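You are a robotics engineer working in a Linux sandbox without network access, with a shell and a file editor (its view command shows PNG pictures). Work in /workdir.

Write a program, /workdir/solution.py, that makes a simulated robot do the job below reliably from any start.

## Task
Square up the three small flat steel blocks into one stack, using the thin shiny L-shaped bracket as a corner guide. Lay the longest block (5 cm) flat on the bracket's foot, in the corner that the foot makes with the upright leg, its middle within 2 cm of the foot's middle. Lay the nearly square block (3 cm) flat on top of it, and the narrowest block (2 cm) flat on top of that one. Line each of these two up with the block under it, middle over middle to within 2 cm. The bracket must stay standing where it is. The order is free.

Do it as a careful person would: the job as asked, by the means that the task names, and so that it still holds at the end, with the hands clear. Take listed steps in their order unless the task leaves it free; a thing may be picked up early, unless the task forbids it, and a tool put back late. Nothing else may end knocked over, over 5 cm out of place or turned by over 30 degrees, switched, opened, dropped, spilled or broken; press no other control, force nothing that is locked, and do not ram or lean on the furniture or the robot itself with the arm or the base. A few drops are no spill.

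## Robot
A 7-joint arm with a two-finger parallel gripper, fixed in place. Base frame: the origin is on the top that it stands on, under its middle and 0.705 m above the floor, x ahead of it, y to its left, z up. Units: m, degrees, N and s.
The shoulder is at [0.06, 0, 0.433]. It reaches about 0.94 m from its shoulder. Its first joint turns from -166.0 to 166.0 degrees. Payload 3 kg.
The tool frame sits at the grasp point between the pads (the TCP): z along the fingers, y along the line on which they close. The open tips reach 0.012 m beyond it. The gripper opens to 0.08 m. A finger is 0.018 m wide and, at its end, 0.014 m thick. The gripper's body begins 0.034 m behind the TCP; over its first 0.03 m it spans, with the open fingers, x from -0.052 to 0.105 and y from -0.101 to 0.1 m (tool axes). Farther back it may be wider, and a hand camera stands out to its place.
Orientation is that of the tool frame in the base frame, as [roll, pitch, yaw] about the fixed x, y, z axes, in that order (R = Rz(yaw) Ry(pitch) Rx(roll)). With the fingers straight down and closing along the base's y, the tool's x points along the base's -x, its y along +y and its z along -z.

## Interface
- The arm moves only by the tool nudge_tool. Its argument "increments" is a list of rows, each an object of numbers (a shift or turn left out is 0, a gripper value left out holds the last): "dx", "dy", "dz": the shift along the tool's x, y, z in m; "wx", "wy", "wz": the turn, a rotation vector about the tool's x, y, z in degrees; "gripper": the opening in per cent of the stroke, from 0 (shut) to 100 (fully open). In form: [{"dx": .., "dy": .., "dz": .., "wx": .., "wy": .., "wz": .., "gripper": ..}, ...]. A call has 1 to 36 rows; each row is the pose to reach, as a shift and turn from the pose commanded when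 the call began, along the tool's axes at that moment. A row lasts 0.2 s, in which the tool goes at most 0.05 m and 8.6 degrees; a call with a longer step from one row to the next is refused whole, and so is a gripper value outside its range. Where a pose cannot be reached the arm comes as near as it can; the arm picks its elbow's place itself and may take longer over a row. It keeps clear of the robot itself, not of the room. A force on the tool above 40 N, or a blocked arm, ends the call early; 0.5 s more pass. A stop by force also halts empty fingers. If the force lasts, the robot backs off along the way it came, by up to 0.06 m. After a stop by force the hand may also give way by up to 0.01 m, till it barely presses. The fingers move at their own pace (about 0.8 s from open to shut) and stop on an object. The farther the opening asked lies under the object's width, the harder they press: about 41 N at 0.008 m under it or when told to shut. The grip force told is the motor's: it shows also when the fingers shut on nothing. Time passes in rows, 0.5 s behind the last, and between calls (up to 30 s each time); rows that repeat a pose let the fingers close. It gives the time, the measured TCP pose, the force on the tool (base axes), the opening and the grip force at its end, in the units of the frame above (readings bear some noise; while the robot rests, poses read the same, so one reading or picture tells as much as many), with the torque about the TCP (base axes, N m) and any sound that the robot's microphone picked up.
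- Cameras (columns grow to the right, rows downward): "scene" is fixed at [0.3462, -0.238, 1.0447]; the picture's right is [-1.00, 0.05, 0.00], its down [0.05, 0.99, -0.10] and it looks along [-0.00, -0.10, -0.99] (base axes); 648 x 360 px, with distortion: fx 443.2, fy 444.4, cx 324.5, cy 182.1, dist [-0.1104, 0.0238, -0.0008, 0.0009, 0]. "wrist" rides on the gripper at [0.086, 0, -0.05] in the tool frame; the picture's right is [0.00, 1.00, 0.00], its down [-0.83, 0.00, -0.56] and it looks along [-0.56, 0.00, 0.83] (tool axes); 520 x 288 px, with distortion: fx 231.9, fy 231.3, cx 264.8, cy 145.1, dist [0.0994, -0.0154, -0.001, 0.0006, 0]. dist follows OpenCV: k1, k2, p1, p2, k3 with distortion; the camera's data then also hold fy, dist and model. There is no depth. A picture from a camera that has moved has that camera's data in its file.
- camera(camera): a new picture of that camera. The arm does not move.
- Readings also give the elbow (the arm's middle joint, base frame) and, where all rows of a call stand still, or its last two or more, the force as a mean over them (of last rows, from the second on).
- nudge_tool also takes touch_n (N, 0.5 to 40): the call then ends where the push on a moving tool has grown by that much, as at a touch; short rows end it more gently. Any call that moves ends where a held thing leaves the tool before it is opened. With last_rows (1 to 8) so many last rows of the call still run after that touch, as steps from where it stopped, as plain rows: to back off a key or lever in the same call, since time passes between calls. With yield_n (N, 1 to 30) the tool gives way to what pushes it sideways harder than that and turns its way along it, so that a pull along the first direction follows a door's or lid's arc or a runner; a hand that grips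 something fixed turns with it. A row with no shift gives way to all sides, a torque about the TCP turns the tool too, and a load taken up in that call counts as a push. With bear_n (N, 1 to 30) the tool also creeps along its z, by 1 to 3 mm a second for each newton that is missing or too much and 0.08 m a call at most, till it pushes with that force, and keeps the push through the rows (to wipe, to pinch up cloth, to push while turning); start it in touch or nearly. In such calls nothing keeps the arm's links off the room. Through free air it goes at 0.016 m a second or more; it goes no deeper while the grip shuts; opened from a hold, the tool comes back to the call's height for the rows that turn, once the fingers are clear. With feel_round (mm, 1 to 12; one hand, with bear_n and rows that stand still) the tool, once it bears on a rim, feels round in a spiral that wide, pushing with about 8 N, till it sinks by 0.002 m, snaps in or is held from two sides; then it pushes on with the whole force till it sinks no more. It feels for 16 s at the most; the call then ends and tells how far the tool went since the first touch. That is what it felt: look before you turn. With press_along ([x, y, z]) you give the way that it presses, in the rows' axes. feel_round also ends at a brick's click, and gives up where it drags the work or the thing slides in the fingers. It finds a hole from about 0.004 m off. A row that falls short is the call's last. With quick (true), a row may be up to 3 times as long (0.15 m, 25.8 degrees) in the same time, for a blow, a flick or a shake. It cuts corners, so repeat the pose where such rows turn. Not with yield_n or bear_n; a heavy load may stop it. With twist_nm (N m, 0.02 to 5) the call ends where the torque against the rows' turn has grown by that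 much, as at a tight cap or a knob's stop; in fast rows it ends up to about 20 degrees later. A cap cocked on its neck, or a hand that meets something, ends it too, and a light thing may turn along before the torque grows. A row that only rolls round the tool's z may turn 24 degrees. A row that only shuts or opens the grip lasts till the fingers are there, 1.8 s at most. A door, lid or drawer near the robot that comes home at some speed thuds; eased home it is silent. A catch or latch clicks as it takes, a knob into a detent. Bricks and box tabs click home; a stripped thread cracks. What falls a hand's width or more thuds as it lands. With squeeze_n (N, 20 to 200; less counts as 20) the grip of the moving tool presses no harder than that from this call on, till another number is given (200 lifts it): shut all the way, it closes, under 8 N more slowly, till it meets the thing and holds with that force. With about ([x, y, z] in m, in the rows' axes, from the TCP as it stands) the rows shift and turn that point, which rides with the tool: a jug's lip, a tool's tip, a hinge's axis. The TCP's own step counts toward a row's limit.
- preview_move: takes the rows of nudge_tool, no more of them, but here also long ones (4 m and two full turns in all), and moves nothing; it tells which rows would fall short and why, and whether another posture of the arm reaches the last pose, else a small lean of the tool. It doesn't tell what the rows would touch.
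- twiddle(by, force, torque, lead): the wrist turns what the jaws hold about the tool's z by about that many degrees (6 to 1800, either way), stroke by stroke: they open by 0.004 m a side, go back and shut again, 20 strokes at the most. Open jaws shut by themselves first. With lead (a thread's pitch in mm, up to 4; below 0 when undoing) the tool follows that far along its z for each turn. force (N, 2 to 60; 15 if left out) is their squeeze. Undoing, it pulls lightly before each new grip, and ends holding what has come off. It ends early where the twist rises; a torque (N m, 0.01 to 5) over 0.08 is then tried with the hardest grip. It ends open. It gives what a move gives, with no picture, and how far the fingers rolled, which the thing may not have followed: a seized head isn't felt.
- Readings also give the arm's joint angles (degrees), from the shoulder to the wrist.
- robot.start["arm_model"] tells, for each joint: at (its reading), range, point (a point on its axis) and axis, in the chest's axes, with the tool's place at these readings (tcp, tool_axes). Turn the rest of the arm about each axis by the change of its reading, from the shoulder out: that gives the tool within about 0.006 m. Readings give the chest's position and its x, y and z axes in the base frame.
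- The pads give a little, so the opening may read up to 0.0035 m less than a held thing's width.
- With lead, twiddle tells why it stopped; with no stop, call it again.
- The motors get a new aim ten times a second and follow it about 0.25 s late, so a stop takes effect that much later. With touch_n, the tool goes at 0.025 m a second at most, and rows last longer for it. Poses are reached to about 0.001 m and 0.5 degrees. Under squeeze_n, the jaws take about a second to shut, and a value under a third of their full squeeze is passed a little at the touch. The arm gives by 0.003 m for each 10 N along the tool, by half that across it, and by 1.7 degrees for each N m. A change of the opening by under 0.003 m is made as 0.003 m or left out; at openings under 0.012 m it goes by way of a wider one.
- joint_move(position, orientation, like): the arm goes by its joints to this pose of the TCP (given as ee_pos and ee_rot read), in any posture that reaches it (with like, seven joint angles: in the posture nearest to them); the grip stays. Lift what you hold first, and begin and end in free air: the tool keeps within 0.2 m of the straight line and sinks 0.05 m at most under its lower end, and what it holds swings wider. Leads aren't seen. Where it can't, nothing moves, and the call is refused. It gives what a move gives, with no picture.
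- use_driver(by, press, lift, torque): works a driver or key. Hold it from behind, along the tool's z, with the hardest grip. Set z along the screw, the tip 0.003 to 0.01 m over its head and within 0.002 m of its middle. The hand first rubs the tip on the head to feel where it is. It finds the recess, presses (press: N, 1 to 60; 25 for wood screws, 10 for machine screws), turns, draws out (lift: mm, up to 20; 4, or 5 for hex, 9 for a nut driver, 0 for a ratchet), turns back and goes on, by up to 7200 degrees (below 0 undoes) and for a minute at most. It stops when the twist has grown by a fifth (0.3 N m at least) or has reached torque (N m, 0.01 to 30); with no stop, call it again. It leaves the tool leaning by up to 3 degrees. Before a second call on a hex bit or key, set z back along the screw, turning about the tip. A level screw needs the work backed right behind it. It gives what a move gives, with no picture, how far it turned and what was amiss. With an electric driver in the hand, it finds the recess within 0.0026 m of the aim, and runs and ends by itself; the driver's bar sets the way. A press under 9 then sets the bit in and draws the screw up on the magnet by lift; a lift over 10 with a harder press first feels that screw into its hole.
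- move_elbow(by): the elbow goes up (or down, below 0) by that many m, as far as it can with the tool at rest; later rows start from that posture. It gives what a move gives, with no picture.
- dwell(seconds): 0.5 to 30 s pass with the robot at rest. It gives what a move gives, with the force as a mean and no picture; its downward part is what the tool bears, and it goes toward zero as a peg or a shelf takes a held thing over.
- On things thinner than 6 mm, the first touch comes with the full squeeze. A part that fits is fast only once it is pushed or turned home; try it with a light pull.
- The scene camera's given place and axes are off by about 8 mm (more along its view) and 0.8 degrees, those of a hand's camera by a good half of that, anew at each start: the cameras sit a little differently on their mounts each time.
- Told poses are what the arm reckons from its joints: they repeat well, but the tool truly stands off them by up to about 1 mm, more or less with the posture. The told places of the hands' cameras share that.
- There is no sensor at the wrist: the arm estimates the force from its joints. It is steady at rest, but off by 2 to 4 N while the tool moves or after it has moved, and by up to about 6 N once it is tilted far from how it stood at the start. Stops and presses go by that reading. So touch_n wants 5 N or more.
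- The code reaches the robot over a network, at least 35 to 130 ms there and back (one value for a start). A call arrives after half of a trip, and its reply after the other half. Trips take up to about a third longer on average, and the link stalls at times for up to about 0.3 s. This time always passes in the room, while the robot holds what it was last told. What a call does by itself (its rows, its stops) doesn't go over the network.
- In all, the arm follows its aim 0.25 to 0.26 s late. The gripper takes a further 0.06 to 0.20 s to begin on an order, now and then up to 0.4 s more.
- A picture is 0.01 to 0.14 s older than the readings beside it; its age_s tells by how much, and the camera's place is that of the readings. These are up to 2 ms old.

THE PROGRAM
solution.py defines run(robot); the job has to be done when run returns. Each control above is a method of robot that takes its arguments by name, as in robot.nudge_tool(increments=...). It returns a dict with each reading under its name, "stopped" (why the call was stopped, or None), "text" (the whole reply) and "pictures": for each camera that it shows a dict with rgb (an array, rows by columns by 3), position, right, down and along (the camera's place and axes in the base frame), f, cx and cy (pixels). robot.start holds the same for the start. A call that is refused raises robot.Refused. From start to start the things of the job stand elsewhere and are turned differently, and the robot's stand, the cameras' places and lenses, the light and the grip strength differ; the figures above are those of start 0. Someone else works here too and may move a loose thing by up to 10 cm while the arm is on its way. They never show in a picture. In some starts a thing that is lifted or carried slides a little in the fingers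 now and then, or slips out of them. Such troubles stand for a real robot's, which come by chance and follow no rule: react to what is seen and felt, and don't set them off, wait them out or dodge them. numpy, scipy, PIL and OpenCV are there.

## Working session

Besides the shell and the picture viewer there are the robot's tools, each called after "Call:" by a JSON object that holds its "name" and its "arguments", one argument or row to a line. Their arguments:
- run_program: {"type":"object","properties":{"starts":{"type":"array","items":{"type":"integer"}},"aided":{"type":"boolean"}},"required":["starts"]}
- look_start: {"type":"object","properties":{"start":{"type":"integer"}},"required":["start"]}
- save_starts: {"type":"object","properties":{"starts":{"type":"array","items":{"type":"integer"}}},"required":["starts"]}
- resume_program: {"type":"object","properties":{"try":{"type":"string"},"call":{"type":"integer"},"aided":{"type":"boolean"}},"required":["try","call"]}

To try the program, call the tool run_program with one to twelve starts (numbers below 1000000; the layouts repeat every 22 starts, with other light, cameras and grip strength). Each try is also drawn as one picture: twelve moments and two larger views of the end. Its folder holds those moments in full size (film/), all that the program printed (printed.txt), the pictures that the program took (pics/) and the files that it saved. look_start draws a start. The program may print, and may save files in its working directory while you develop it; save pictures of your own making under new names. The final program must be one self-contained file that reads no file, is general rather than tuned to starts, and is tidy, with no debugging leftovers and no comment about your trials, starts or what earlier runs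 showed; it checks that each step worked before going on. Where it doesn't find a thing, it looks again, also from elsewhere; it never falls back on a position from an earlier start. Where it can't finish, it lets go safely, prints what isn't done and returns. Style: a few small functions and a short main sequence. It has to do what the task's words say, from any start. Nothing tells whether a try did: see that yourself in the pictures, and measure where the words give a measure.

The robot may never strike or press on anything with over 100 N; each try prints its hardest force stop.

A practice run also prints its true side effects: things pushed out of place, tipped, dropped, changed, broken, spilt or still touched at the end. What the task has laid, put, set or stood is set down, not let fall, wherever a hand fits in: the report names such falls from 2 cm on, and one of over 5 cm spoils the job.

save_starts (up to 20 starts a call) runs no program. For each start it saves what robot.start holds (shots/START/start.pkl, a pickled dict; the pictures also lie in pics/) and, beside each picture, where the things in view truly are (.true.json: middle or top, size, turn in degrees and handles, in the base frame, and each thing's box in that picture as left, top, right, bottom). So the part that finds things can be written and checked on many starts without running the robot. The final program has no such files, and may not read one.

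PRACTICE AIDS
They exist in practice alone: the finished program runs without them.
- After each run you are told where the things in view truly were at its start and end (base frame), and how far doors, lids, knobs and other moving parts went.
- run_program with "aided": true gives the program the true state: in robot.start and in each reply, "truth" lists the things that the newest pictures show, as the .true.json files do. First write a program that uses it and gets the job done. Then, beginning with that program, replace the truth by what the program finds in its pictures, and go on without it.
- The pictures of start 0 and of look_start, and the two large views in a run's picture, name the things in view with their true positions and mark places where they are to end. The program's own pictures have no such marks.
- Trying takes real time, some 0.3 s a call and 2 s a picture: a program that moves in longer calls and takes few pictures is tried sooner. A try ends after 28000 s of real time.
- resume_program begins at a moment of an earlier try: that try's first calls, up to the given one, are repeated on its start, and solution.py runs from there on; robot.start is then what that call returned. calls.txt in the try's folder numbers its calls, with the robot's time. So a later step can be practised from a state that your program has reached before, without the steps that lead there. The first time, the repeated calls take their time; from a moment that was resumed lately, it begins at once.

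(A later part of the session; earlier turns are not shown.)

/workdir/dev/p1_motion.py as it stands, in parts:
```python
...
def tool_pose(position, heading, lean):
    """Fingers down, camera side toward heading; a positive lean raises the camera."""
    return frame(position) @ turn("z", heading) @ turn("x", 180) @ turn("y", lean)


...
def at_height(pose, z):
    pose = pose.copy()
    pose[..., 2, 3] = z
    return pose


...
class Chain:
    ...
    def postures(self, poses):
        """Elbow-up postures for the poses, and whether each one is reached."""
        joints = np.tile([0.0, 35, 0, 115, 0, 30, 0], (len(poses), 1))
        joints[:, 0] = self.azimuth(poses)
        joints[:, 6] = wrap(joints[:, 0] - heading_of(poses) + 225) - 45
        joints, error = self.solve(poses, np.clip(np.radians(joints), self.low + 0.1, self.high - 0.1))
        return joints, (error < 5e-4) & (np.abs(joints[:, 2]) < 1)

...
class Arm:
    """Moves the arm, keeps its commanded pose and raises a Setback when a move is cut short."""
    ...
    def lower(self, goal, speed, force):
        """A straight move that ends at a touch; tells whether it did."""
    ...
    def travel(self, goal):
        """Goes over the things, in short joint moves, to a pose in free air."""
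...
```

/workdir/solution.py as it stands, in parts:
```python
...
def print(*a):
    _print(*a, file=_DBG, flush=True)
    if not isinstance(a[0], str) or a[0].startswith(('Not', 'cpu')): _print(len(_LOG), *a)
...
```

Call:
{"name": "run_program", "arguments": {
  "starts": [23,24,25,26,27,28,29,30],
  "aided": true
}}

```text
start 23: the program ran to its end; ended at 187 s after 110 calls; force stops 0; side effects: none; picture: runs/010_start23/film.png
truly, at the start (base frame, m): 50 mm gauge block middle [0.807, 0.007, 0.005], turned 62.0 degrees; angle bracket middle [0.735, -0.007, 0.03], turned 118.0 degrees; 30 mm gauge block middle [0.617, 0.078, 0.005], turned 134.0 degrees; 20 mm gauge block middle [0.467, -0.062, 0.005], turned -125.0 degrees; lens shutter middle [0.376, 0.307, 0.037], slid to 0.0 (shut 0.0, open 0.034); red scanner panel middle [0.251, 0.32, 0.05], turned 0.0 degrees; scanner scan key middle [0.211, 0.238, 0.07], slid to -0.0 (shut 0.0, open 0.002); scanner power key middle [0.211, 0.198, 0.07], slid to -0.0 (shut 0.0, open 0.002); bright steel bracket middle [0.55, 0.56, 0.02], turned 0.0 degrees; turntable plate middle [0.72, 0.33, 0.037], turned to 0.0 degrees (shut 0.0, open 360.0); calibration block middle [0.42, 0.67, 0.045], turned 8.0 degrees; scanning turntable middle [0.72, 0.315, 0.015], turned 0.0 degrees; matting spray trigger middle [0.53, 0.699, 0.18], turned to -0.0 degrees (shut 0.0, open 20.0); matting spray middle [0.53, 0.73, 0.112], turned 90.0 degrees; battery pack middle [0.152, 0.65, 0.047], turned 0.0 degrees; battery charger middle [0.17, 0.65, 0.02], turned 0.0 degrees
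truly, at the end (base frame, m): 50 mm gauge block middle [0.736, -0.008, 0.007], turned 117.0 degrees; angle bracket middle [0.735, -0.007, 0.03], turned 118.0 degrees; 30 mm gauge block middle [0.736, -0.008, 0.016], turned -62.0 degrees; 20 mm gauge block middle [0.737, -0.009, 0.025], turned -62.0 degrees; turntable switch middle [0.786, 0.208, 0.039], slid to 0.0 (shut 0.0, open 0.018); primed door hinge half middle [0.91, 0.22, 0.029], turned 20.0 degrees; scanning turntable middle [0.72, 0.315, 0.015], turned 0.0 degrees; turntable plate middle [0.72, 0.33, 0.037], turned to 0.0 degrees (shut 0.0, open 360.0); cast bearing flange middle [0.92, 0.36, 0.025], turned 0.0 degrees; microfibre cloth middle [1.127, 0.248, 0.003], its own corners [[1.027, 0.145, 0.003], [1.224, 0.146, 0.003], [1.224, 0.344, 0.003], [1.027, 0.343, 0.004]], 100% lying open
truly, parts that move: lens shutter slides from 0 (shut) to 34 (open) mm: 0 at the start, 0 to 0 on the way, 0 at the end; scanner scan key slides from 0 (shut) to 2 (open) mm: -0 at the start, -0 to -0 on the way, -0 at the end; scanner power key slides from 0 (shut) to 2 (open) mm: -0 at the start, -0 to -0 on the way, -0 at the end; turntable plate turns from 0 (shut) to 360 (open) degrees: 0 at the start, 0 to 0 on the way, 0 at the end; matting spray trigger turns from 0 (shut) to 20 (open) degrees: -0 at the start, -0 to -0 on the way, -0 at the end; turntable switch slides from 0 (shut) to 18 (open) mm: 0 at the start, 0 to 0 on the way, 0 at the end
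31 cpu 9.792638251

start 24: the program ran to its end; ended at 241 s after 159 calls; force stops 0; side effects: none; picture: runs/010_start24/film.png
truly, at the start (base frame, m): 50 mm gauge block middle [0.823, -0.013, 0.005], turned 30.0 degrees; angle bracket middle [0.53, -0.078, 0.03], turned 121.0 degrees; 30 mm gauge block middle [0.315, 0.074, 0.005], turned 121.0 degrees; 20 mm gauge block middle [0.714, -0.048, 0.005], turned 84.0 degrees; scanner power key middle [0.311, 0.198, 0.07], slid to -0.0 (shut 0.0, open 0.002)
truly, at the end (base frame, m): 50 mm gauge block middle [0.532, -0.08, 0.007], turned -58.0 degrees; angle bracket middle [0.53, -0.078, 0.03], turned 122.0 degrees; 30 mm gauge block middle [0.532, -0.081, 0.016], turned -58.0 degrees; 20 mm gauge block middle [0.53, -0.079, 0.025], turned 122.0 degrees; scanner power key middle [0.311, 0.198, 0.07], slid to -0.0 (shut 0.0, open 0.002); lens shutter middle [0.476, 0.307, 0.037], slid to 0.0 (shut 0.0, open 0.034); scanner scan key middle [0.311, 0.238, 0.07], slid to -0.0 (shut 0.0, open 0.002); red scanner panel middle [0.351, 0.32, 0.05], turned 0.0 degrees; turntable switch middle [0.886, 0.208, 0.039], slid to 0.0 (shut 0.0, open 0.018)
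truly, parts that move: scanner power key slides from 0 (shut) to 2 (open) mm: -0 at the start, -0 to -0 on the way, -0 at the end; turntable switch slides from 0 (shut) to 18 (open) mm: 0 at the start, 0 to 0 on the way, 0 at the end; lens shutter slides from 0 (shut) to 34 (open) mm: 0 at the start, 0 to 0 on the way, 0 at the end; scanner scan key slides from 0 (shut) to 2 (open) mm: -0 at the start, -0 to -0 on the way, -0 at the end; turntable plate turns from 0 (shut) to 360 (open) degrees: 0 at the start, 0 to 0 on the way, 0 at the end; battery latch turns from 0 (shut) to 90 (open) degrees: 0 at the start, 0 to 0 on the way, 0 at the end
10 the 5 cm block is not where it was
21 stopped in row 6: the held thing left the tool; the commanded pose is now the measured one
38 cpu 12.633257241999999

start 25: the program ran to its end; ended at 269 s after 164 calls; force stops 0; side effects: none; picture: runs/010_start25/film.png
truly, at the start (base frame, m): 50 mm gauge block middle [0.594, 0.054, 0.005], turned -108.0 degrees; angle bracket middle [0.662, -0.062, 0.03], turned 158.0 degrees; 30 mm gauge block middle [0.283, -0.079, 0.005], turned 94.0 degrees; 20 mm gauge block middle [0.325, 0.015, 0.005], turned -171.0 degrees; lens shutter middle [0.376, 0.307, 0.037], slid to 0.0 (shut 0.0, open 0.034); red scanner panel middle [0.251, 0.32, 0.05], turned 0.0 degrees; turntable plate middle [0.72, 0.33, 0.037], turned to 0.0 degrees (shut 0.0, open 360.0); scanner scan key middle [0.211, 0.238, 0.07], slid to -0.0 (shut 0.0, open 0.002); scanning turntable middle [0.72, 0.315, 0.015], turned 0.0 degrees; scanner power key middle [0.211, 0.198, 0.07], slid to -0.0 (shut 0.0, open 0.002); turntable switch middle [0.786, 0.208, 0.039], slid to 0.0 (shut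 0.0, open 0.018); bright steel bracket middle [0.55, 0.56, 0.02], turned 0.0 degrees
truly, at the end (base frame, m): 50 mm gauge block middle [0.669, -0.064, 0.007], turned -22.0 degrees; angle bracket middle [0.666, -0.064, 0.03], turned 158.0 degrees; 30 mm gauge block middle [0.671, -0.066, 0.016], turned 158.0 degrees; 20 mm gauge block middle [0.67, -0.065, 0.025], turned -22.0 degrees; scanning turntable middle [0.72, 0.315, 0.015], turned 0.0 degrees; turntable plate middle [0.72, 0.33, 0.037], turned to 0.0 degrees (shut 0.0, open 360.0); lens shutter middle [0.376, 0.307, 0.037], slid to 0.0 (shut 0.0, open 0.034)
truly, parts that move: lens shutter slides from 0 (shut) to 34 (open) mm: 0 at the start, 0 to 0 on the way, 0 at the end; turntable plate turns from 0 (shut) to 360 (open) degrees: 0 at the start, 0 to 0 on the way, 0 at the end; scanner scan key slides from 0 (shut) to 2 (open) mm: -0 at the start, -0 to -0 on the way, -0 at the end; scanner power key slides from 0 (shut) to 2 (open) mm: -0 at the start, -0 to -0 on the way, -0 at the end; turntable switch slides from 0 (shut) to 18 (open) mm: 0 at the start, 0 to 0 on the way, 0 at the end; battery latch turns from 0 (shut) to 90 (open) degrees: 0 at the start, 0 to 0 on the way, 0 at the end
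10 the 5 cm block is not where it was
13 stopped in row 4: the held thing left the tool; the commanded pose is now the measured one
25 stopped in row 7: the held thing left the tool; the commanded pose is now the measured one
42 cpu 14.875914082000001

start 26: the program ran to its end; ended at 292 s after 189 calls; force stops 0; side effects: none; picture: runs/010_start26/film.png
truly, at the start (base frame, m): 50 mm gauge block middle [0.59, -0.111, 0.005], turned -155.0 degrees; angle bracket middle [0.768, -0.022, 0.03], turned 145.0 degrees; 30 mm gauge block middle [0.617, -0.046, 0.005], turned 19.0 degrees; 20 mm gauge block middle [0.335, -0.063, 0.005], turned 98.0 degrees
truly, at the end (base frame, m): 50 mm gauge block middle [0.771, -0.024, 0.007], turned -35.0 degrees; angle bracket middle [0.77, -0.023, 0.03], turned 145.0 degrees; 30 mm gauge block middle [0.772, -0.024, 0.016], turned 145.0 degrees; 20 mm gauge block middle [0.773, -0.026, 0.025], turned -36.0 degrees; primed door hinge half middle [0.91, 0.22, 0.029], turned 20.0 degrees; scanning turntable middle [0.72, 0.315, 0.015], turned 0.0 degrees; turntable plate middle [0.72, 0.33, 0.037], turned to 0.0 degrees (shut 0.0, open 360.0); cast bearing flange middle [0.92, 0.36, 0.025], turned 0.0 degrees; microfibre cloth middle [1.127, 0.248, 0.003], its own corners [[1.027, 0.145, 0.003], [1.224, 0.146, 0.003], [1.224, 0.344, 0.003], [1.027, 0.343, 0.004]], 100% lying open
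truly, parts that move: turntable switch slides from 0 (shut) to 18 (open) mm: 0 at the start, 0 to 0 on the way, 0 at the end; turntable plate turns from 0 (shut) to 360 (open) degrees: 0 at the start, 0 to 0 on the way, 0 at the end; scanner power key slides from 0 (shut) to 2 (open) mm: -0 at the start, -0 to -0 on the way, -0 at the end; scanner scan key slides from 0 (shut) to 2 (open) mm: -0 at the start, -0 to -0 on the way, -0 at the end; lens shutter slides from 0 (shut) to 34 (open) mm: 0 at the start, 0 to 0 on the way, 0 at the end; battery latch turns from 0 (shut) to 90 (open) degrees: 0 at the start, 0 to 0 on the way, 0 at the end
26 the held thing left the tool; the commanded pose is now the measured one
30 stopped in row 7: the held thing left the tool; the commanded pose is now the measured one
39 the 2 cm block does not lie well
47 cpu 15.220754773

start 27: the program ran to its end; ended at 191 s after 114 calls; force stops 0; side effects: none; picture: runs/010_start27/film.png
truly, at the start (base frame, m): 50 mm gauge block middle [0.777, -0.116, 0.005], turned -164.0 degrees; angle bracket middle [0.771, 0.111, 0.03], turned 110.0 degrees; 30 mm gauge block middle [0.655, 0.109, 0.005], turned 72.0 degrees; 20 mm gauge block middle [0.415, -0.057, 0.005], turned 7.0 degrees; lens shutter middle [0.426, 0.307, 0.037], slid to 0.0 (shut 0.0, open 0.034); scanner scan key middle [0.261, 0.238, 0.07], slid to -0.0 (shut 0.0, open 0.002); red scanner panel middle [0.301, 0.32, 0.05], turned 0.0 degrees; turntable plate middle [0.77, 0.33, 0.037], turned to 0.0 degrees (shut 0.0, open 360.0); scanning turntable middle [0.77, 0.315, 0.015], turned 0.0 degrees
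truly, at the end (base frame, m): 50 mm gauge block middle [0.774, 0.108, 0.007], turned 110.0 degrees; angle bracket middle [0.771, 0.11, 0.03], turned 110.0 degrees; 30 mm gauge block middle [0.772, 0.109, 0.016], turned 110.0 degrees; 20 mm gauge block middle [0.772, 0.109, 0.025], turned 110.0 degrees; turntable switch middle [0.836, 0.208, 0.039], slid to 0.0 (shut 0.0, open 0.018); scanning turntable middle [0.77, 0.315, 0.015], turned 0.0 degrees; primed door hinge half middle [0.96, 0.22, 0.029], turned 20.0 degrees; turntable plate middle [0.77, 0.33, 0.037], turned to 0.0 degrees (shut 0.0, open 360.0); microfibre cloth middle [1.177, 0.248, 0.003], its own corners [[1.077, 0.145, 0.003], [1.274, 0.146, 0.003], [1.274, 0.344, 0.003], [1.077, 0.343, 0.004]], 100% lying open; lens shutter middle [0.426, 0.307, 0.037], slid to 0.0 (shut 0.0, open 0.034)
truly, parts that move: lens shutter slides from 0 (shut) to 34 (open) mm: 0 at the start, 0 to 0 on the way, 0 at the end; scanner scan key slides from 0 (shut) to 2 (open) mm: -0 at the start, -0 to -0 on the way, -0 at the end; turntable plate turns from 0 (shut) to 360 (open) degrees: 0 at the start, 0 to 0 on the way, 0 at the end; turntable switch slides from 0 (shut) to 18 (open) mm: 0 at the start, 0 to 0 on the way, 0 at the end
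31 cpu 8.60077554

start 28: the program ran to its end; ended at 181 s after 119 calls; force stops 0; side effects: none; picture: runs/010_start28/film.png
truly, at the start (base frame, m): 50 mm gauge block middle [0.82, 0.002, 0.005], turned 66.0 degrees; angle bracket middle [0.566, 0.009, 0.03], turned 162.0 degrees; 30 mm gauge block middle [0.65, -0.122, 0.005], turned -6.0 degrees; 20 mm gauge block middle [0.404, -0.093, 0.005], turned 118.0 degrees
truly, at the end (base frame, m): 50 mm gauge block middle [0.568, 0.009, 0.007], turned -18.0 degrees; angle bracket middle [0.566, 0.009, 0.03], turned 162.0 degrees; 30 mm gauge block middle [0.569, 0.008, 0.016], turned 161.0 degrees; 20 mm gauge block middle [0.569, 0.008, 0.025], turned -19.0 degrees; turntable switch middle [0.836, 0.208, 0.039], slid to 0.0 (shut 0.0, open 0.018); scanner power key middle [0.261, 0.198, 0.07], slid to -0.0 (shut 0.0, open 0.002); scanning turntable middle [0.77, 0.315, 0.015], turned 0.0 degrees; turntable plate middle [0.77, 0.33, 0.037], turned to 0.0 degrees (shut 0.0, open 360.0); red scanner panel middle [0.301, 0.32, 0.05], turned 0.0 degrees
truly, parts that move: turntable switch slides from 0 (shut) to 18 (open) mm: 0 at the start, 0 to 0 on the way, 0 at the end; scanner power key slides from 0 (shut) to 2 (open) mm: -0 at the start, -0 to -0 on the way, -0 at the end; turntable plate turns from 0 (shut) to 360 (open) degrees: 0 at the start, 0 to 0 on the way, 0 at the end; lens shutter slides from 0 (shut) to 34 (open) mm: 0 at the start, 0 to 0 on the way, 0 at the end
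30 cpu 8.389216983

start 29: the program ran to its end; ended at 220 s after 132 calls; force stops 0; side effects: none; picture: runs/010_start29/film.png
truly, at the start (base frame, m): 50 mm gauge block middle [0.776, -0.069, 0.005], turned 31.0 degrees; angle bracket middle [0.656, 0.117, 0.03], turned 33.0 degrees; 30 mm gauge block middle [0.296, 0.01, 0.005], turned 117.0 degrees; 20 mm gauge block middle [0.417, -0.096, 0.005], turned -76.0 degrees; scanner power key middle [0.211, 0.198, 0.07], slid to -0.0 (shut 0.0, open 0.002); scanner scan key middle [0.211, 0.238, 0.07], slid to -0.0 (shut 0.0, open 0.002); turntable switch middle [0.786, 0.208, 0.039], slid to 0.0 (shut 0.0, open 0.018); red scanner panel middle [0.251, 0.32, 0.05], turned 0.0 degrees; turntable plate middle [0.72, 0.33, 0.037], turned to 0.0 degrees (shut 0.0, open 360.0); scanning turntable middle [0.72, 0.315, 0.015], turned 0.0 degrees
truly, at the end (base frame, m): 50 mm gauge block middle [0.653, 0.114, 0.007], turned -148.0 degrees; angle bracket middle [0.655, 0.116, 0.03], turned 32.0 degrees; 30 mm gauge block middle [0.653, 0.114, 0.016], turned -149.0 degrees; 20 mm gauge block middle [0.653, 0.114, 0.025], turned -148.0 degrees; turntable switch middle [0.786, 0.208, 0.039], slid to 0.0 (shut 0.0, open 0.018); scanning turntable middle [0.72, 0.315, 0.015], turned 0.0 degrees; turntable plate middle [0.72, 0.33, 0.037], turned to 0.0 degrees (shut 0.0, open 360.0); primed door hinge half middle [0.91, 0.22, 0.029], turned 20.0 degrees; cast bearing flange middle [0.92, 0.36, 0.025], turned 0.0 degrees; lab beaker middle [0.8, 0.52, 0.048], turned 0.0 degrees
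truly, parts that move: scanner power key slides from 0 (shut) to 2 (open) mm: -0 at the start, -0 to -0 on the way, -0 at the end; scanner scan key slides from 0 (shut) to 2 (open) mm: -0 at the start, -0 to -0 on the way, -0 at the end; turntable switch slides from 0 (shut) to 18 (open) mm: 0 at the start, 0 to 0 on the way, 0 at the end; turntable plate turns from 0 (shut) to 360 (open) degrees: 0 at the start, 0 to 0 on the way, 0 at the end; lens shutter slides from 0 (shut) to 34 (open) mm: 0 at the start, 0 to 0 on the way, 0 at the end; battery latch turns from 0 (shut) to 90 (open) degrees: 0 at the start, 0 to 0 on the way, 0 at the end
11 the 5 cm block is not where it was
36 cpu 12.035063037

start 30: the program ran to its end; ended at 535 s after 377 calls; force stops 0; side effects: none; picture: runs/010_start30/film.png
truly, at the start (base frame, m): 50 mm gauge block middle [0.612, 0.554, 0.005], turned 135.0 degrees; angle bracket middle [0.511, 0.512, 0.03], turned 146.0 degrees; 30 mm gauge block middle [0.168, 0.291, 0.005], turned -45.0 degrees; 20 mm gauge block middle [0.205, 0.252, 0.005], turned -178.0 degrees; scanner power key middle [0.009, 0.289, 0.07], slid to -0.0 (shut 0.0, open 0.002); scanner scan key middle [-0.019, 0.317, 0.07], slid to -0.0 (shut 0.0, open 0.002); lens shutter middle [0.049, 0.483, 0.037], slid to 0.0 (shut 0.0, open 0.034)
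truly, at the end (base frame, m): 50 mm gauge block middle [0.514, 0.51, 0.007], turned -34.0 degrees; angle bracket middle [0.512, 0.511, 0.03], turned 146.0 degrees; 30 mm gauge block middle [0.168, 0.291, 0.005], turned -45.0 degrees; 20 mm gauge block middle [0.205, 0.252, 0.005], turned -178.0 degrees; scanner power key middle [0.009, 0.289, 0.07], slid to -0.0 (shut 0.0, open 0.002); scanner scan key middle [-0.019, 0.317, 0.07], slid to -0.0 (shut 0.0, open 0.002); lens shutter middle [0.049, 0.483, 0.037], slid to 0.0 (shut 0.0, open 0.034); red scanner panel middle [-0.049, 0.403, 0.05], turned 45.0 degrees; battery latch middle [-0.141, 0.432, 0.106], turned to 0.0 degrees (shut 0.0, open 90.0); battery pack middle [-0.155, 0.446, 0.084], turned 45.0 degrees
truly, parts that move: scanner power key slides from 0 (shut) to 2 (open) mm: -0 at the start, -0 to -0 on the way, -0 at the end; scanner scan key slides from 0 (shut) to 2 (open) mm: -0 at the start, -0 to -0 on the way, -0 at the end; lens shutter slides from 0 (shut) to 34 (open) mm: 0 at the start, 0 to 0 on the way, 0 at the end; turntable switch slides from 0 (shut) to 18 (open) mm: 0 at the start, 0 to 0 on the way, 0 at the end; turntable plate turns from 0 (shut) to 360 (open) degrees: 0 at the start, 0 to 0 on the way, 0 at the end; battery latch turns from 0 (shut) to 90 (open) degrees: 0 at the start, 0 to 0 on the way, 0 at the end
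9 the 5 cm block is not where it was
23 the arm fell short
25 the arm fell short
27 the arm fell short
29 the arm fell short
31 the arm fell short
33 the arm fell short
35 the arm fell short
37 the arm fell short
39 the arm fell short
41 the arm fell short
43 the arm fell short
45 the arm fell short
47 the arm fell short
49 the arm fell short
51 the arm fell short
53 the arm fell short
55 the arm fell short
57 the arm fell short
59 the arm fell short
61 the arm fell short
63 the arm fell short
65 the arm fell short
65 Not done: the 3 cm block is not on the stack.
65 Not done: the 2 cm block is not on the stack.
65 cpu 27.490880211
```

```bash
cd /workdir; sed -n 1,400p runs/010_start30/debug.txt | grep -v "^     seen" | sed -n 30,90p; sed -n 75,130p runs/010_start30/calls.txt
```

```text
  pic 14 t=87.0 at [0.513 0.509 0.125] h -34 lean 0 ['look_at', 'circle', 'inspect']
  pic 15 t=90.1 at [0.475 0.496 0.125] h -124 lean 0 ['look_at', 'circle', 'inspect']
  pic 16 t=93.2 at [0.484 0.531 0.125] h 146 lean 0 ['look_at', 'circle', 'inspect']
  pic 17 t=100.5 at [0.514 0.55  0.125] h 56 lean 0 ['look_at', 'circle', 'inspect']
     refit stack n=4 support 0.89 moved [-0.9  1.   0. ] 0.0
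     refit 5 cm block n=4 support 0.84 moved [ 1.6 -1.2  0. ] 0.3
INSPECT 5 cm block 0.002000848333360398
  pic 18 t=103.8 at [0.618 0.501 0.19 ] h 56 lean 20 ['look_at', 'find', 'stack']
  pic 19 t=111.6 at [0.54  0.518 0.19 ] h 166 lean 0 ['look_at', 'find', 'stack']
  pic 20 t=115.5 at [0.214 0.264 0.19 ] h -84 lean 20 ['look_at', 'find', 'stack']
  pic 21 t=116.8 at [0.168 0.287 0.19 ] h -84 lean 20 ['look_at', 'stack', 'run']
     refit 3 cm block n=1 support 0.91 moved [ 0.4 -0.6  0. ] -0.5
PLAN 3 cm block from [0.1687 0.2905 0.0000] yaw 135.0 to [0.5134 0.5089 0.0115] yaw -34.1 direct True span 0.035 lean 20 offset [-0.006  0.   ] cost 1.80
  pic 22 t=123.5 at [0.174 0.287 0.125] h 150 lean 20 ['pick', 'stack', 'run']
     refit 3 cm block n=1 support 0.88 moved [ 0.8 -0.1  0. ] -3.2
the arm fell short
  pic 23 t=134.5 at [0.101 0.33  0.19 ] h 150 lean 0 ['look_at', 'stack', 'run']
     refit 3 cm block n=1 support 0.89 moved [-0.4 -0.5  0. ] 0.6
PLAN 3 cm block from [0.1680 0.2910 0.0000] yaw 135.8 to [0.5134 0.5089 0.0115] yaw -34.1 direct True span 0.035 lean 30 offset [-0.006  0.   ] cost 2.05
  pic 24 t=140.8 at [0.173 0.288 0.125] h 151 lean 30 ['pick', 'stack', 'run']
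     refit 3 cm block n=1 support 0.74 moved [2.1 0.2 0. ] -0.7
the arm fell short
  pic 25 t=153.1 at [0.101 0.329 0.19 ] h 151 lean 0 ['look_at', 'stack', 'run']
     refit 3 cm block n=1 support 0.86 moved [ 1.  -0.6  0. ] -0.2
PLAN 3 cm block from [0.1682 0.2911 0.0000] yaw 135.7 to [0.5134 0.5089 0.0115] yaw -34.1 direct True span 0.035 lean 30 offset [-0.006  0.   ] cost 2.05
  pic 26 t=159.9 at [0.173 0.288 0.125] h 151 lean 30 ['pick', 'stack', 'run']
     refit 3 cm block n=1 support 0.81 moved [-0.4  0.8  0. ] -1.0
the arm fell short
  pic 27 t=172.3 at [0.102 0.331 0.19 ] h 149 lean 0 ['look_at', 'stack', 'run']
     refit 3 cm block n=1 support 0.88 moved [ 0.2 -0.4  0. ] 2.0
PLAN 3 cm block from [0.1680 0.2908 0.0000] yaw 135.0 to [0.5134 0.5089 0.0115] yaw -34.1 direct True span 0.035 lean 30 offset [-0.006  0.   ] cost 2.05
  pic 28 t=178.9 at [0.173 0.288 0.125] h 150 lean 30 ['pick', 'stack', 'run']
     refit 3 cm block n=1 support 0.80 moved [-0.9  0.1  0. ] 1.3
the arm fell short
  pic 29 t=191.4 at [0.101 0.328 0.19 ] h 151 lean 0 ['look_at', 'stack', 'run']
     refit 3 cm block n=1 support 0.89 moved [ 0.8 -0.2  0. ] -0.4
PLAN 3 cm block from [0.1682 0.2908 0.0000] yaw -42.2 to [0.5134 0.5089 0.0115] yaw 145.9 direct True span 0.035 lean -20 offset [0. 0.] cost 2.20
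  pic 30 t=200.9 at [0.168 0.291 0.125] h -27 lean -20 ['pick', 'stack', 'run']
     refit 3 cm block n=1 support 0.93 moved [0.9 0.4 0. ] -2.4
the arm fell short
  pic 31 t=213.1 at [0.172 0.288 0.19 ] h -30 lean 20 ['look_at', 'stack', 'run']
     refit 3 cm block n=1 support 0.86 moved [-0.7 -0.3  0. ] -0.4
PLAN 3 cm block from [0.1685 0.2907 0.0000] yaw 135.0 to [0.5134 0.5089 0.0115] yaw -34.1 direct True span 0.035 lean 30 offset [-0.006  0.   ] cost 2.05
  pic 32 t=220.6 at [0.174 0.288 0.125] h 150 lean 30 ['pick', 'stack', 'run']
     refit 3 cm block n=1 support 0.82 moved [0.4 0.6 0. ] -1.0
the arm fell short
  pic 33 t=233.0 at [0.102 0.33  0.19 ] h 150 lean 0 ['look_at', 'stack', 'run']
     refit 3 cm block n=1 support 0.86 moved [ 0.5 -0.4  0. ] 0.3
PLAN 3 cm block from [0.1684 0.2906 0.0000] yaw -40.7 to [0.5134 0.5089 0.0115] yaw 145.9 direct True span 0.035 lean -20 offset [0.006 0.   ] cost 2.50
  pic 34 t=242.7 at [0.174 0.288 0.125] h -26 lean -20 ['pick', 'stack', 'run']
     refit 3 cm block n=1 support 0.90 moved [0.9 0.4 0. ] -3.5
the arm fell short
  pic 35 t=254.8 at [0.172 0.288 0.19 ] h -29 lean 20 ['look_at', 'stack', 'run']
     refit 3 cm block n=1 support 0.85 moved [-0.7 -0.2  0. ] -1.0
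PLAN 3 cm block from [0.1688 0.2907 0.0000] yaw 134.7 to [0.5134 0.5089 0.0115] yaw -34.1 direct True span 0.035 lean 30 offset [-0.006  0.   ] cost 2.05
  pic 36 t=261.6 at [0.174 0.288 0.125] h 150 lean 30 ['pick', 'stack', 'run']
     refit 3 cm block n=1 support 0.83 moved [0.1 0.9 0. ] 0.3
the arm fell short
  pic 37 t=273.9 at [0.102 0.33  0.19 ] h 150 lean 0 ['look_at', 'stack', 'run']
     refit 3 cm block n=1 support 0.88 moved [ 0.9 -0.6  0. ] 0.6
PLAN 3 cm block from [0.1680 0.2910 0.0000] yaw 136.0 to [0.5134 0.5089 0.0115] yaw -34.1 direct True span 0.035 lean 30 offset [-0.006  0.   ] cost 2.05
75 116.8 s joint_move
76 116.9 s camera
77 118.3 s nudge_tool
78 120.5 s joint_move
79 122.0 s joint_move
80 123.5 s joint_move
81 123.5 s camera
82 124.7 s nudge_tool
83 127.5 s nudge_tool
84 128.5 s nudge_tool
85 129.9 s nudge_tool
86 130.7 s nudge_tool
87 132.4 s joint_move
88 134.5 s joint_move
89 134.6 s camera
90 136.0 s nudge_tool
91 138.2 s joint_move
92 139.7 s joint_move
93 140.8 s joint_move
94 140.9 s camera
95 142.0 s nudge_tool
96 144.8 s nudge_tool
97 145.8 s nudge_tool
98 147.2 s nudge_tool
99 148.0 s nudge_tool
100 149.6 s joint_move
101 151.4 s joint_move
102 153.1 s joint_move
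103 153.2 s camera
104 154.8 s nudge_tool
105 157.0 s joint_move
106 158.6 s joint_move
107 159.9 s joint_move
108 160.0 s camera
109 161.1 s nudge_tool
110 163.9 s nudge_tool
111 165.1 s nudge_tool
112 166.5 s nudge_tool
113 167.3 s nudge_tool
114 168.9 s joint_move
115 170.7 s joint_move
116 172.3 s joint_move
117 172.4 s camera
118 173.9 s nudge_tool
119 176.1 s joint_move
120 177.7 s joint_move
121 178.9 s joint_move
122 179.0 s camera
123 180.2 s nudge_tool
124 183.0 s nudge_tool
125 184.2 s nudge_tool
126 185.6 s nudge_tool
127 186.4 s nudge_tool
128 187.9 s joint_move
129 189.7 s joint_move
130 191.4 s joint_move
```

View /workdir/runs/010_start30/film.png

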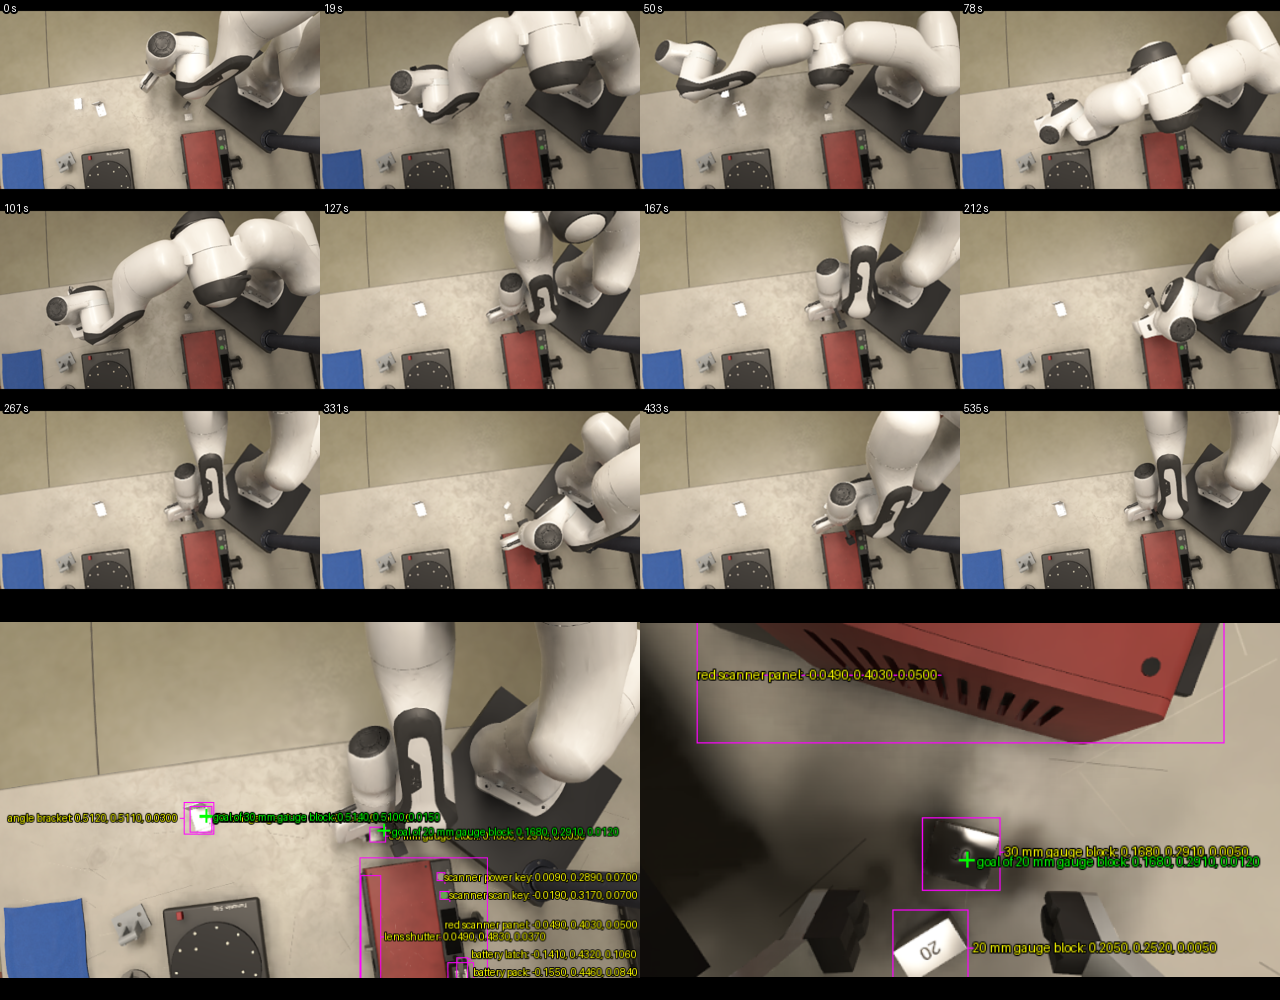

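```bash
cd /workdir; cat dev/p1_motion.py > solution.py; cat >> solution.py <<'E'

np.set_printoptions(precision=4, suppress=True, linewidth=200)
def run(robot):
    print(robot.start['text'])
    arm = Arm(robot)
    goal = at_height(arm.pose, 0.046)
    print('ik', [np.degrees(x) if i == 0 else x for i, x in enumerate(arm.chain.postures(np.array([arm.pose, goal, at_height(goal, 0.016)])))])
    print(robot.start['arm_model']['range'])
    change = (np.linalg.inv(arm.pose) @ at_height(goal, 0.016))[:3, 3]
    rows = [dict(zip(('dx','dy','dz'), (change * k / 6).tolist())) for k in range(1, 7)]
    print(robot.preview_move(increments=rows))
    try:
        arm.lower(goal, 0.025, 8)
    except Setback as e:
        print(e)
    print(arm.reply['text'])
E
```

```text
(no output)
```

Call:
{"name": "resume_program", "arguments": {
  "try": "runs/010_start30",
  "call": 82
}}

```text
start 30: the program ran to its end; ended at 128 s after 2 calls; force stops 0; side effects: none; picture: runs/011_start30/film.png
truly, at the start (base frame, m): 50 mm gauge block middle [0.612, 0.554, 0.005], turned 135.0 degrees; angle bracket middle [0.511, 0.512, 0.03], turned 146.0 degrees; 30 mm gauge block middle [0.168, 0.291, 0.005], turned -45.0 degrees; 20 mm gauge block middle [0.205, 0.252, 0.005], turned -178.0 degrees; scanner power key middle [0.009, 0.289, 0.07], slid to -0.0 (shut 0.0, open 0.002); scanner scan key middle [-0.019, 0.317, 0.07], slid to -0.0 (shut 0.0, open 0.002); lens shutter middle [0.049, 0.483, 0.037], slid to 0.0 (shut 0.0, open 0.034)
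truly, at the end (base frame, m): 50 mm gauge block middle [0.514, 0.51, 0.007], turned -34.0 degrees; angle bracket middle [0.512, 0.511, 0.03], turned 146.0 degrees; 30 mm gauge block middle [0.168, 0.291, 0.005], turned -45.0 degrees; 20 mm gauge block middle [0.205, 0.252, 0.005], turned -178.0 degrees; scanner power key middle [0.009, 0.289, 0.07], slid to -0.0 (shut 0.0, open 0.002); scanner scan key middle [-0.019, 0.317, 0.07], slid to -0.0 (shut 0.0, open 0.002); lens shutter middle [0.049, 0.483, 0.037], slid to 0.0 (shut 0.0, open 0.034); red scanner panel middle [-0.049, 0.403, 0.05], turned 45.0 degrees; battery latch middle [-0.141, 0.432, 0.106], turned to 0.0 degrees (shut 0.0, open 90.0); battery pack middle [-0.155, 0.446, 0.084], turned 45.0 degrees
truly, parts that move: scanner power key slides from 0 (shut) to 2 (open) mm: -0 at the start, -0 to -0 on the way, -0 at the end; scanner scan key slides from 0 (shut) to 2 (open) mm: -0 at the start, -0 to -0 on the way, -0 at the end; lens shutter slides from 0 (shut) to 34 (open) mm: 0 at the start, 0 to 0 on the way, 0 at the end; turntable switch slides from 0 (shut) to 18 (open) mm: 0 at the start, 0 to 0 on the way, 0 at the end; turntable plate turns from 0 (shut) to 360 (open) degrees: 0 at the start, 0 to 0 on the way, 0 at the end; battery latch turns from 0 (shut) to 90 (open) degrees: 0 at the start, 0 to 0 on the way, 0 at the end
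t: 124.7
ee_pos: [0.1725, 0.2881, 0.125]
ee_rot: [-180.0, -19.8, 150.2]
ft_force: [-0.4, 1.4, 2.4]
ft_torque: [0.03, -0.24, -0.18]
width: 0.0587
grasp_force: 0.0
joint angles: [1.4, 26.1, 48.2, 168.4, -5.7, -1.9, 82.8]
elbow: [0.2469, 0.0658, 0.6931]
joints allow a turn about the tool's z of: [90.0, -340.0]
chest position: [0.0002, 0.0001, 0.4329]
chest axes: [[1.0, 0.0, 0.0], [0.0, 1.0, 0.0], [0.0, 0.0, 1.0]]
ik [array([[ 68.4603,  14.0569,  -0.5191, 168.6311,  -2.7715,  -2.683 ,  70.7079],
       [ 69.0609,  34.929 ,  -0.6156, 161.2068,  -1.2886, -16.1305,  69.7778],
       [ 69.1471,  42.0568,  -0.6745, 157.6534,  -1.3576, -19.7058,  69.9085]]), array([ True,  True,  True])]
[[-164.0, 164.0], [-99.0, 99.0], [-164.0, 164.0], [6.0, 174.0], [-164.0, 164.0], [-33.0, 179.0], [-209.0, 119.0]]
{'stopped': None, 'text': "would fall short: row 3, 4, 5, 6 (row 3: the arm would meet the robot's body; short by 0.004 m and 0.0 degrees; no clear posture reaches the last pose from here; it does with the tool turned by [-24.0, 14.0, 10.0] degrees about the base axes)", 'would fall short': "row 3, 4, 5, 6 (row 3: the arm would meet the robot's body; short by 0.004 m and 0.0 degrees; no clear posture reaches the last pose from here; it does with the tool turned by [-24.0, 14.0, 10.0] degrees about the base axes)", 'pictures': {}}
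the arm fell short
t: 127.6
ee_pos: [0.1726, 0.2878, 0.075]
ee_rot: [-180.0, -19.8, 150.2]
ft_force: [0.6, 0.2, 1.7]
ft_torque: [-0.05, -0.08, -0.16]
width: 0.0587
grasp_force: 0.1
joint angles: [16.8, 36.1, 32.6, 163.9, -3.6, -10.1, 78.4]
elbow: [0.2791, 0.1131, 0.6481]
out of reach, approached as far as the arm can: row 11 (row 11: the arm would meet the robot's body; short by 0.004 m and 0.0 degrees)
joints allow a turn about the tool's z of: [170.0, -170.0]
chest position: [0.0002, 0.0001, 0.4329]
chest axes: [[1.0, 0.0, 0.0], [0.0, 1.0, 0.0], [0.0, 0.0, 1.0]]
```

```bash
cd /workdir; cat dev/p1_motion.py > solution.py; cat >> solution.py <<'E'

import pickle, time
def run(robot):
    arm = Arm(robot)
    out = []
    def row(goal):
        change = np.linalg.inv(arm.pose) @ goal
        change = np.r_[change[:3, 3], Rotation.from_matrix(change[:3, :3]).as_rotvec(degrees=True)]
        return dict(zip(("dx", "dy", "dz", "wx", "wy", "wz"), change.tolist()))
    t0 = time.time()
    for az in (69, 0):
      for rel in range(0, 360, 45):
        for lean in (0, 20):
            def at(r, z): return tool_pose([0.06 + r * np.cos(np.radians(az)), r * np.sin(np.radians(az)), z], az + rel, lean)
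            if not arm.chain.postures(at(0.45, 0.19)[None])[1][0]: print(az, rel, lean, 'no'); continue
            try: arm.travel(at(0.45, 0.19))
            except Setback as e: print(e); continue
            rs = np.arange(0.45, 0.14, -0.01)
            r = robot.preview_move(increments=[row(at(x, 0.016)) for x in rs])
            out.append((az, rel, lean, r['text']))
            ok = arm.chain.postures(np.array([at(x, 0.016) for x in rs]))[1]
            print(az, rel, lean, 'ik', rs[ok].min().round(2) if ok.any() else None, r['text'].split('(')[1][:75] if '(' in r['text'] else r['text'])
    print(time.time() - t0)
E
```

```text
(no output)
```

Call:
{"name": "resume_program", "arguments": {
  "try": "runs/010_start30",
  "call": 82
}}

```text
start 30: the program ran to its end; ended at 221 s after 78 calls; force stops 0; side effects: none; picture: runs/012_start30/film.png
truly, at the start (base frame, m): 50 mm gauge block middle [0.612, 0.554, 0.005], turned 135.0 degrees; angle bracket middle [0.511, 0.512, 0.03], turned 146.0 degrees; 30 mm gauge block middle [0.168, 0.291, 0.005], turned -45.0 degrees; 20 mm gauge block middle [0.205, 0.252, 0.005], turned -178.0 degrees; scanner power key middle [0.009, 0.289, 0.07], slid to -0.0 (shut 0.0, open 0.002); scanner scan key middle [-0.019, 0.317, 0.07], slid to -0.0 (shut 0.0, open 0.002); lens shutter middle [0.049, 0.483, 0.037], slid to 0.0 (shut 0.0, open 0.034)
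truly, at the end (base frame, m): 50 mm gauge block middle [0.514, 0.51, 0.007], turned -34.0 degrees; angle bracket middle [0.512, 0.511, 0.03], turned 146.0 degrees; 30 mm gauge block middle [0.168, 0.291, 0.005], turned -45.0 degrees; 20 mm gauge block middle [0.205, 0.252, 0.005], turned -178.0 degrees
truly, parts that move: scanner power key slides from 0 (shut) to 2 (open) mm: -0 at the start, -0 to -0 on the way, -0 at the end; scanner scan key slides from 0 (shut) to 2 (open) mm: -0 at the start, -0 to -0 on the way, -0 at the end; lens shutter slides from 0 (shut) to 34 (open) mm: 0 at the start, 0 to 0 on the way, 0 at the end; battery latch turns from 0 (shut) to 90 (open) degrees: 0 at the start, 0 to 0 on the way, 0 at the end; turntable plate turns from 0 (shut) to 360 (open) degrees: 0 at the start, 0 to 0 on the way, 0 at the end; turntable switch slides from 0 (shut) to 18 (open) mm: 0 at the start, 0 to 0 on the way, 0 at the end
ik 0.19 row 13: the arm would meet the robot's body; short by 0.004 m and 0.0 degre
69 90 20 ik 0.25 row 13: the arm would meet the robot's body; short by 0.004 m and 0.0 degre
69 135 0 ik 0.36 row 18: the arm would meet the robot's body; short by 0.012 m and 0.0 degre
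69 135 20 ik 0.25 row 19: the arm would meet the robot's body; short by 0.008 m and 0.0 degre
69 180 0 ik None row 13: the arm would meet the robot's body; short by 0.013 m and 0.0 degre
69 180 20 ik 0.25 row 16: the arm would meet the robot's body; short by 0.007 m and 0.0 degre
69 225 0 ik 0.37 row 18: the arm would meet the robot's body; short by 0.012 m and 0.0 degre
69 225 20 ik 0.25 row 19: the arm would meet the robot's body; short by 0.004 m and 0.0 degre
69 270 0 ik 0.19 row 13: the arm would meet the robot's body; short by 0.006 m and 0.0 degre
69 270 20 ik 0.25 row 14: the arm would meet the robot's body; short by 0.011 m and 0.0 degre
69 315 0 ik 0.15 row 20: the arm would meet the robot's body; short by 0.011 m and 0.0 degre
69 315 20 ik 0.25 row 16: the arm would meet the robot's body; short by 0.009 m and 0.0 degre
0 0 0 ik 0.15 every row is in reach
0 0 20 ik 0.25 row 3: joint 6 at its end 
0 45 0 ik 0.15 row 29: the arm would meet the robot's body; short by 0.004 m and 0.0 degre
0 45 20 ik 0.25 row 27: the arm would meet the robot's body; short by 0.013 m and 0.0 degre
0 90 0 ik 0.19 row 28: the arm would meet the robot's body; short by 0.009 m and 0.0 degre
0 90 20 ik 0.25 row 27: the arm would meet the robot's body; short by 0.009 m and 0.0 degre
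0 135 0 ik 0.37 row 29: the arm would meet the robot's body; short by 0.004 m and 0.0 degre
0 135 20 ik 0.25 row 31: the arm would meet the robot's body; short by 0.009 m and 0.0 degre
0 180 0 ik None row 27: the arm would meet the robot's body; short by 0.008 m and 0.0 degre
0 180 20 ik 0.25 row 30: the arm would meet the robot's body; short by 0.006 m and 0.0 degre
0 225 0 ik 0.37 row 29: the arm would meet the robot's body; short by 0.004 m and 0.0 degre
0 225 20 ik 0.25 row 30: the arm would meet the robot's body; short by 0.004 m and 0.0 degre
0 270 0 ik 0.19 row 27: the arm would meet the robot's body; short by 0.005 m and 0.0 degre
0 270 20 ik 0.25 row 28: the arm would meet the robot's body; short by 0.012 m and 0.0 degre
0 315 0 ik 0.15 row 30: the arm would meet the robot's body; short by 0.01 m and 0.0 degree
0 315 20 ik 0.25 row 28: the arm would meet the robot's body; short by 0.007 m and 0.0 degre
142.54141664505005
```

```bash
cd /workdir; cat dev/p1_motion.py > solution.py; cat >> solution.py <<'E'

import re
def run(robot):
    arm = Arm(robot)
    def row(goal):
        change = np.linalg.inv(arm.pose) @ goal
        change = np.r_[change[:3, 3], Rotation.from_matrix(change[:3, :3]).as_rotvec(degrees=True)]
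        return dict(zip(("dx", "dy", "dz", "wx", "wy", "wz"), change.tolist()))
    def probe(a, b, h):
        ps = np.linspace(a, b, 34)
        r = robot.preview_move(increments=[row(tool_pose([*a[:2], 0.19], h, 0))] + [row(tool_pose(p, h, 0)) for p in ps] + [row(tool_pose([*a[:2], 0.19], h, 0))])
        m = re.search(r'\(row (\d+): ([^;]*)', r['text'])
        print(h, (ps[min(33, int(m[1]) - 2)].round(3), m[2][-12:]) if m else (a, 'free'))
    arm.travel(tool_pose([0.3, 0.3, 0.25], 0, 0))
    for x in (0.0, 0.06, 0.12, 0.15, 0.18): probe([x, 0.36, 0.016], [x, 0.26, 0.016], 0)
    probe([0.1, 0.29, 0.15], [0.1, 0.29, 0.016], 0)
    arm.travel(tool_pose([0.3, 0.2, 0.25], 90, 0))
    for y in (0.1, 0.16, 0.19, 0.22): probe([0.3, y, 0.016], [0.2, y, 0.016], 90)
    probe([0.225, 0.15, 0.15], [0.225, 0.15, 0.016], 90)
    arm.travel(tool_pose([0.3, -0.3, 0.25], 0, 0))
    for x in (0.06, 0.12): probe([x, -0.36, 0.016], [x, -0.26, 0.016], 0)
E
```

```text
(no output)
```

Call:
{"name": "run_program", "arguments": {
  "starts": [30,23],
  "aided": true
}}

```text
start 30: the program ran to its end; ended at 18 s after 18 calls; force stops 0; side effects: none; picture: runs/013_start30/film.png
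truly, at the start (base frame, m): 50 mm gauge block middle [0.612, 0.554, 0.005], turned 135.0 degrees; angle bracket middle [0.511, 0.512, 0.03], turned 146.0 degrees; 30 mm gauge block middle [0.168, 0.291, 0.005], turned -45.0 degrees; 20 mm gauge block middle [0.205, 0.252, 0.005], turned -178.0 degrees; scanner power key middle [0.009, 0.289, 0.07], slid to -0.0 (shut 0.0, open 0.002); scanner scan key middle [-0.019, 0.317, 0.07], slid to -0.0 (shut 0.0, open 0.002); lens shutter middle [0.049, 0.483, 0.037], slid to 0.0 (shut 0.0, open 0.034)
truly, at the end (base frame, m): 50 mm gauge block middle [0.612, 0.554, 0.005], turned 135.0 degrees; angle bracket middle [0.511, 0.512, 0.03], turned 146.0 degrees; 30 mm gauge block middle [0.168, 0.291, 0.005], turned -45.0 degrees; 20 mm gauge block middle [0.205, 0.252, 0.005], turned -178.0 degrees
truly, parts that move: scanner power key slides from 0 (shut) to 2 (open) mm: -0 at the start, -0 to -0 on the way, -0 at the end; scanner scan key slides from 0 (shut) to 2 (open) mm: -0 at the start, -0 to -0 on the way, -0 at the end; lens shutter slides from 0 (shut) to 34 (open) mm: 0 at the start, 0 to 0 on the way, 0 at the end
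0 (array([0.   , 0.315, 0.016]), "robot's body")
0 (array([0.06 , 0.315, 0.016]), "robot's body")
0 (array([0.12 , 0.315, 0.016]), "robot's body")
0 (array([0.15 , 0.315, 0.016]), "robot's body")
0 ([0.18, 0.36, 0.016], 'free')
0 (array([0.1  , 0.29 , 0.065]), "robot's body")
90 (array([0.242, 0.1  , 0.016]), "robot's body")
90 (array([0.242, 0.16 , 0.016]), "robot's body")
90 (array([0.242, 0.19 , 0.016]), "robot's body")
90 (array([0.242, 0.22 , 0.016]), "robot's body")
90 (array([0.225, 0.15 , 0.016]), "robot's body")
0 ([0.06, -0.36, 0.016], 'free')
0 ([0.12, -0.36, 0.016], 'free')

start 23: the program ran to its end; ended at 18 s after 18 calls; force stops 0; side effects: none; picture: runs/013_start23/film.png
truly, at the start (base frame, m): 50 mm gauge block middle [0.807, 0.007, 0.005], turned 62.0 degrees; angle bracket middle [0.735, -0.007, 0.03], turned 118.0 degrees; 30 mm gauge block middle [0.617, 0.078, 0.005], turned 134.0 degrees; 20 mm gauge block middle [0.467, -0.062, 0.005], turned -125.0 degrees; lens shutter middle [0.376, 0.307, 0.037], slid to 0.0 (shut 0.0, open 0.034); red scanner panel middle [0.251, 0.32, 0.05], turned 0.0 degrees; scanner scan key middle [0.211, 0.238, 0.07], slid to -0.0 (shut 0.0, open 0.002); scanner power key middle [0.211, 0.198, 0.07], slid to -0.0 (shut 0.0, open 0.002); bright steel bracket middle [0.55, 0.56, 0.02], turned 0.0 degrees; turntable plate middle [0.72, 0.33, 0.037], turned to 0.0 degrees (shut 0.0, open 360.0); calibration block middle [0.42, 0.67, 0.045], turned 8.0 degrees; scanning turntable middle [0.72, 0.315, 0.015], turned 0.0 degrees; matting spray trigger middle [0.53, 0.699, 0.18], turned to -0.0 degrees (shut 0.0, open 20.0); matting spray middle [0.53, 0.73, 0.112], turned 90.0 degrees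; battery pack middle [0.152, 0.65, 0.047], turned 0.0 degrees; battery charger middle [0.17, 0.65, 0.02], turned 0.0 degrees
truly, at the end (base frame, m): 50 mm gauge block middle [0.807, 0.007, 0.005], turned 62.0 degrees; angle bracket middle [0.735, -0.007, 0.03], turned 118.0 degrees; 30 mm gauge block middle [0.617, 0.078, 0.005], turned 134.0 degrees; 20 mm gauge block middle [0.467, -0.062, 0.005], turned -125.0 degrees
truly, parts that move: lens shutter slides from 0 (shut) to 34 (open) mm: 0 at the start, 0 to 0 on the way, 0 at the end; scanner scan key slides from 0 (shut) to 2 (open) mm: -0 at the start, -0 to -0 on the way, -0 at the end; scanner power key slides from 0 (shut) to 2 (open) mm: -0 at the start, -0 to -0 on the way, -0 at the end; turntable plate turns from 0 (shut) to 360 (open) degrees: 0 at the start, 0 to 0 on the way, 0 at the end; matting spray trigger turns from 0 (shut) to 20 (open) degrees: -0 at the start, -0 to -0 on the way, -0 at the end
0 (array([0.   , 0.315, 0.016]), "robot's body")
0 (array([0.06 , 0.315, 0.016]), "robot's body")
0 (array([0.12 , 0.315, 0.016]), "robot's body")
0 (array([0.15 , 0.315, 0.016]), "robot's body")
0 ([0.18, 0.36, 0.016], 'free')
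0 (array([0.1  , 0.29 , 0.065]), "robot's body")
90 (array([0.242, 0.1  , 0.016]), "robot's body")
90 (array([0.242, 0.16 , 0.016]), "robot's body")
90 (array([0.242, 0.19 , 0.016]), "robot's body")
90 (array([0.242, 0.22 , 0.016]), "robot's body")
90 (array([0.225, 0.15 , 0.016]), "robot's body")
0 ([0.06, -0.36, 0.016], 'free')
0 ([0.12, -0.36, 0.016], 'free')
```

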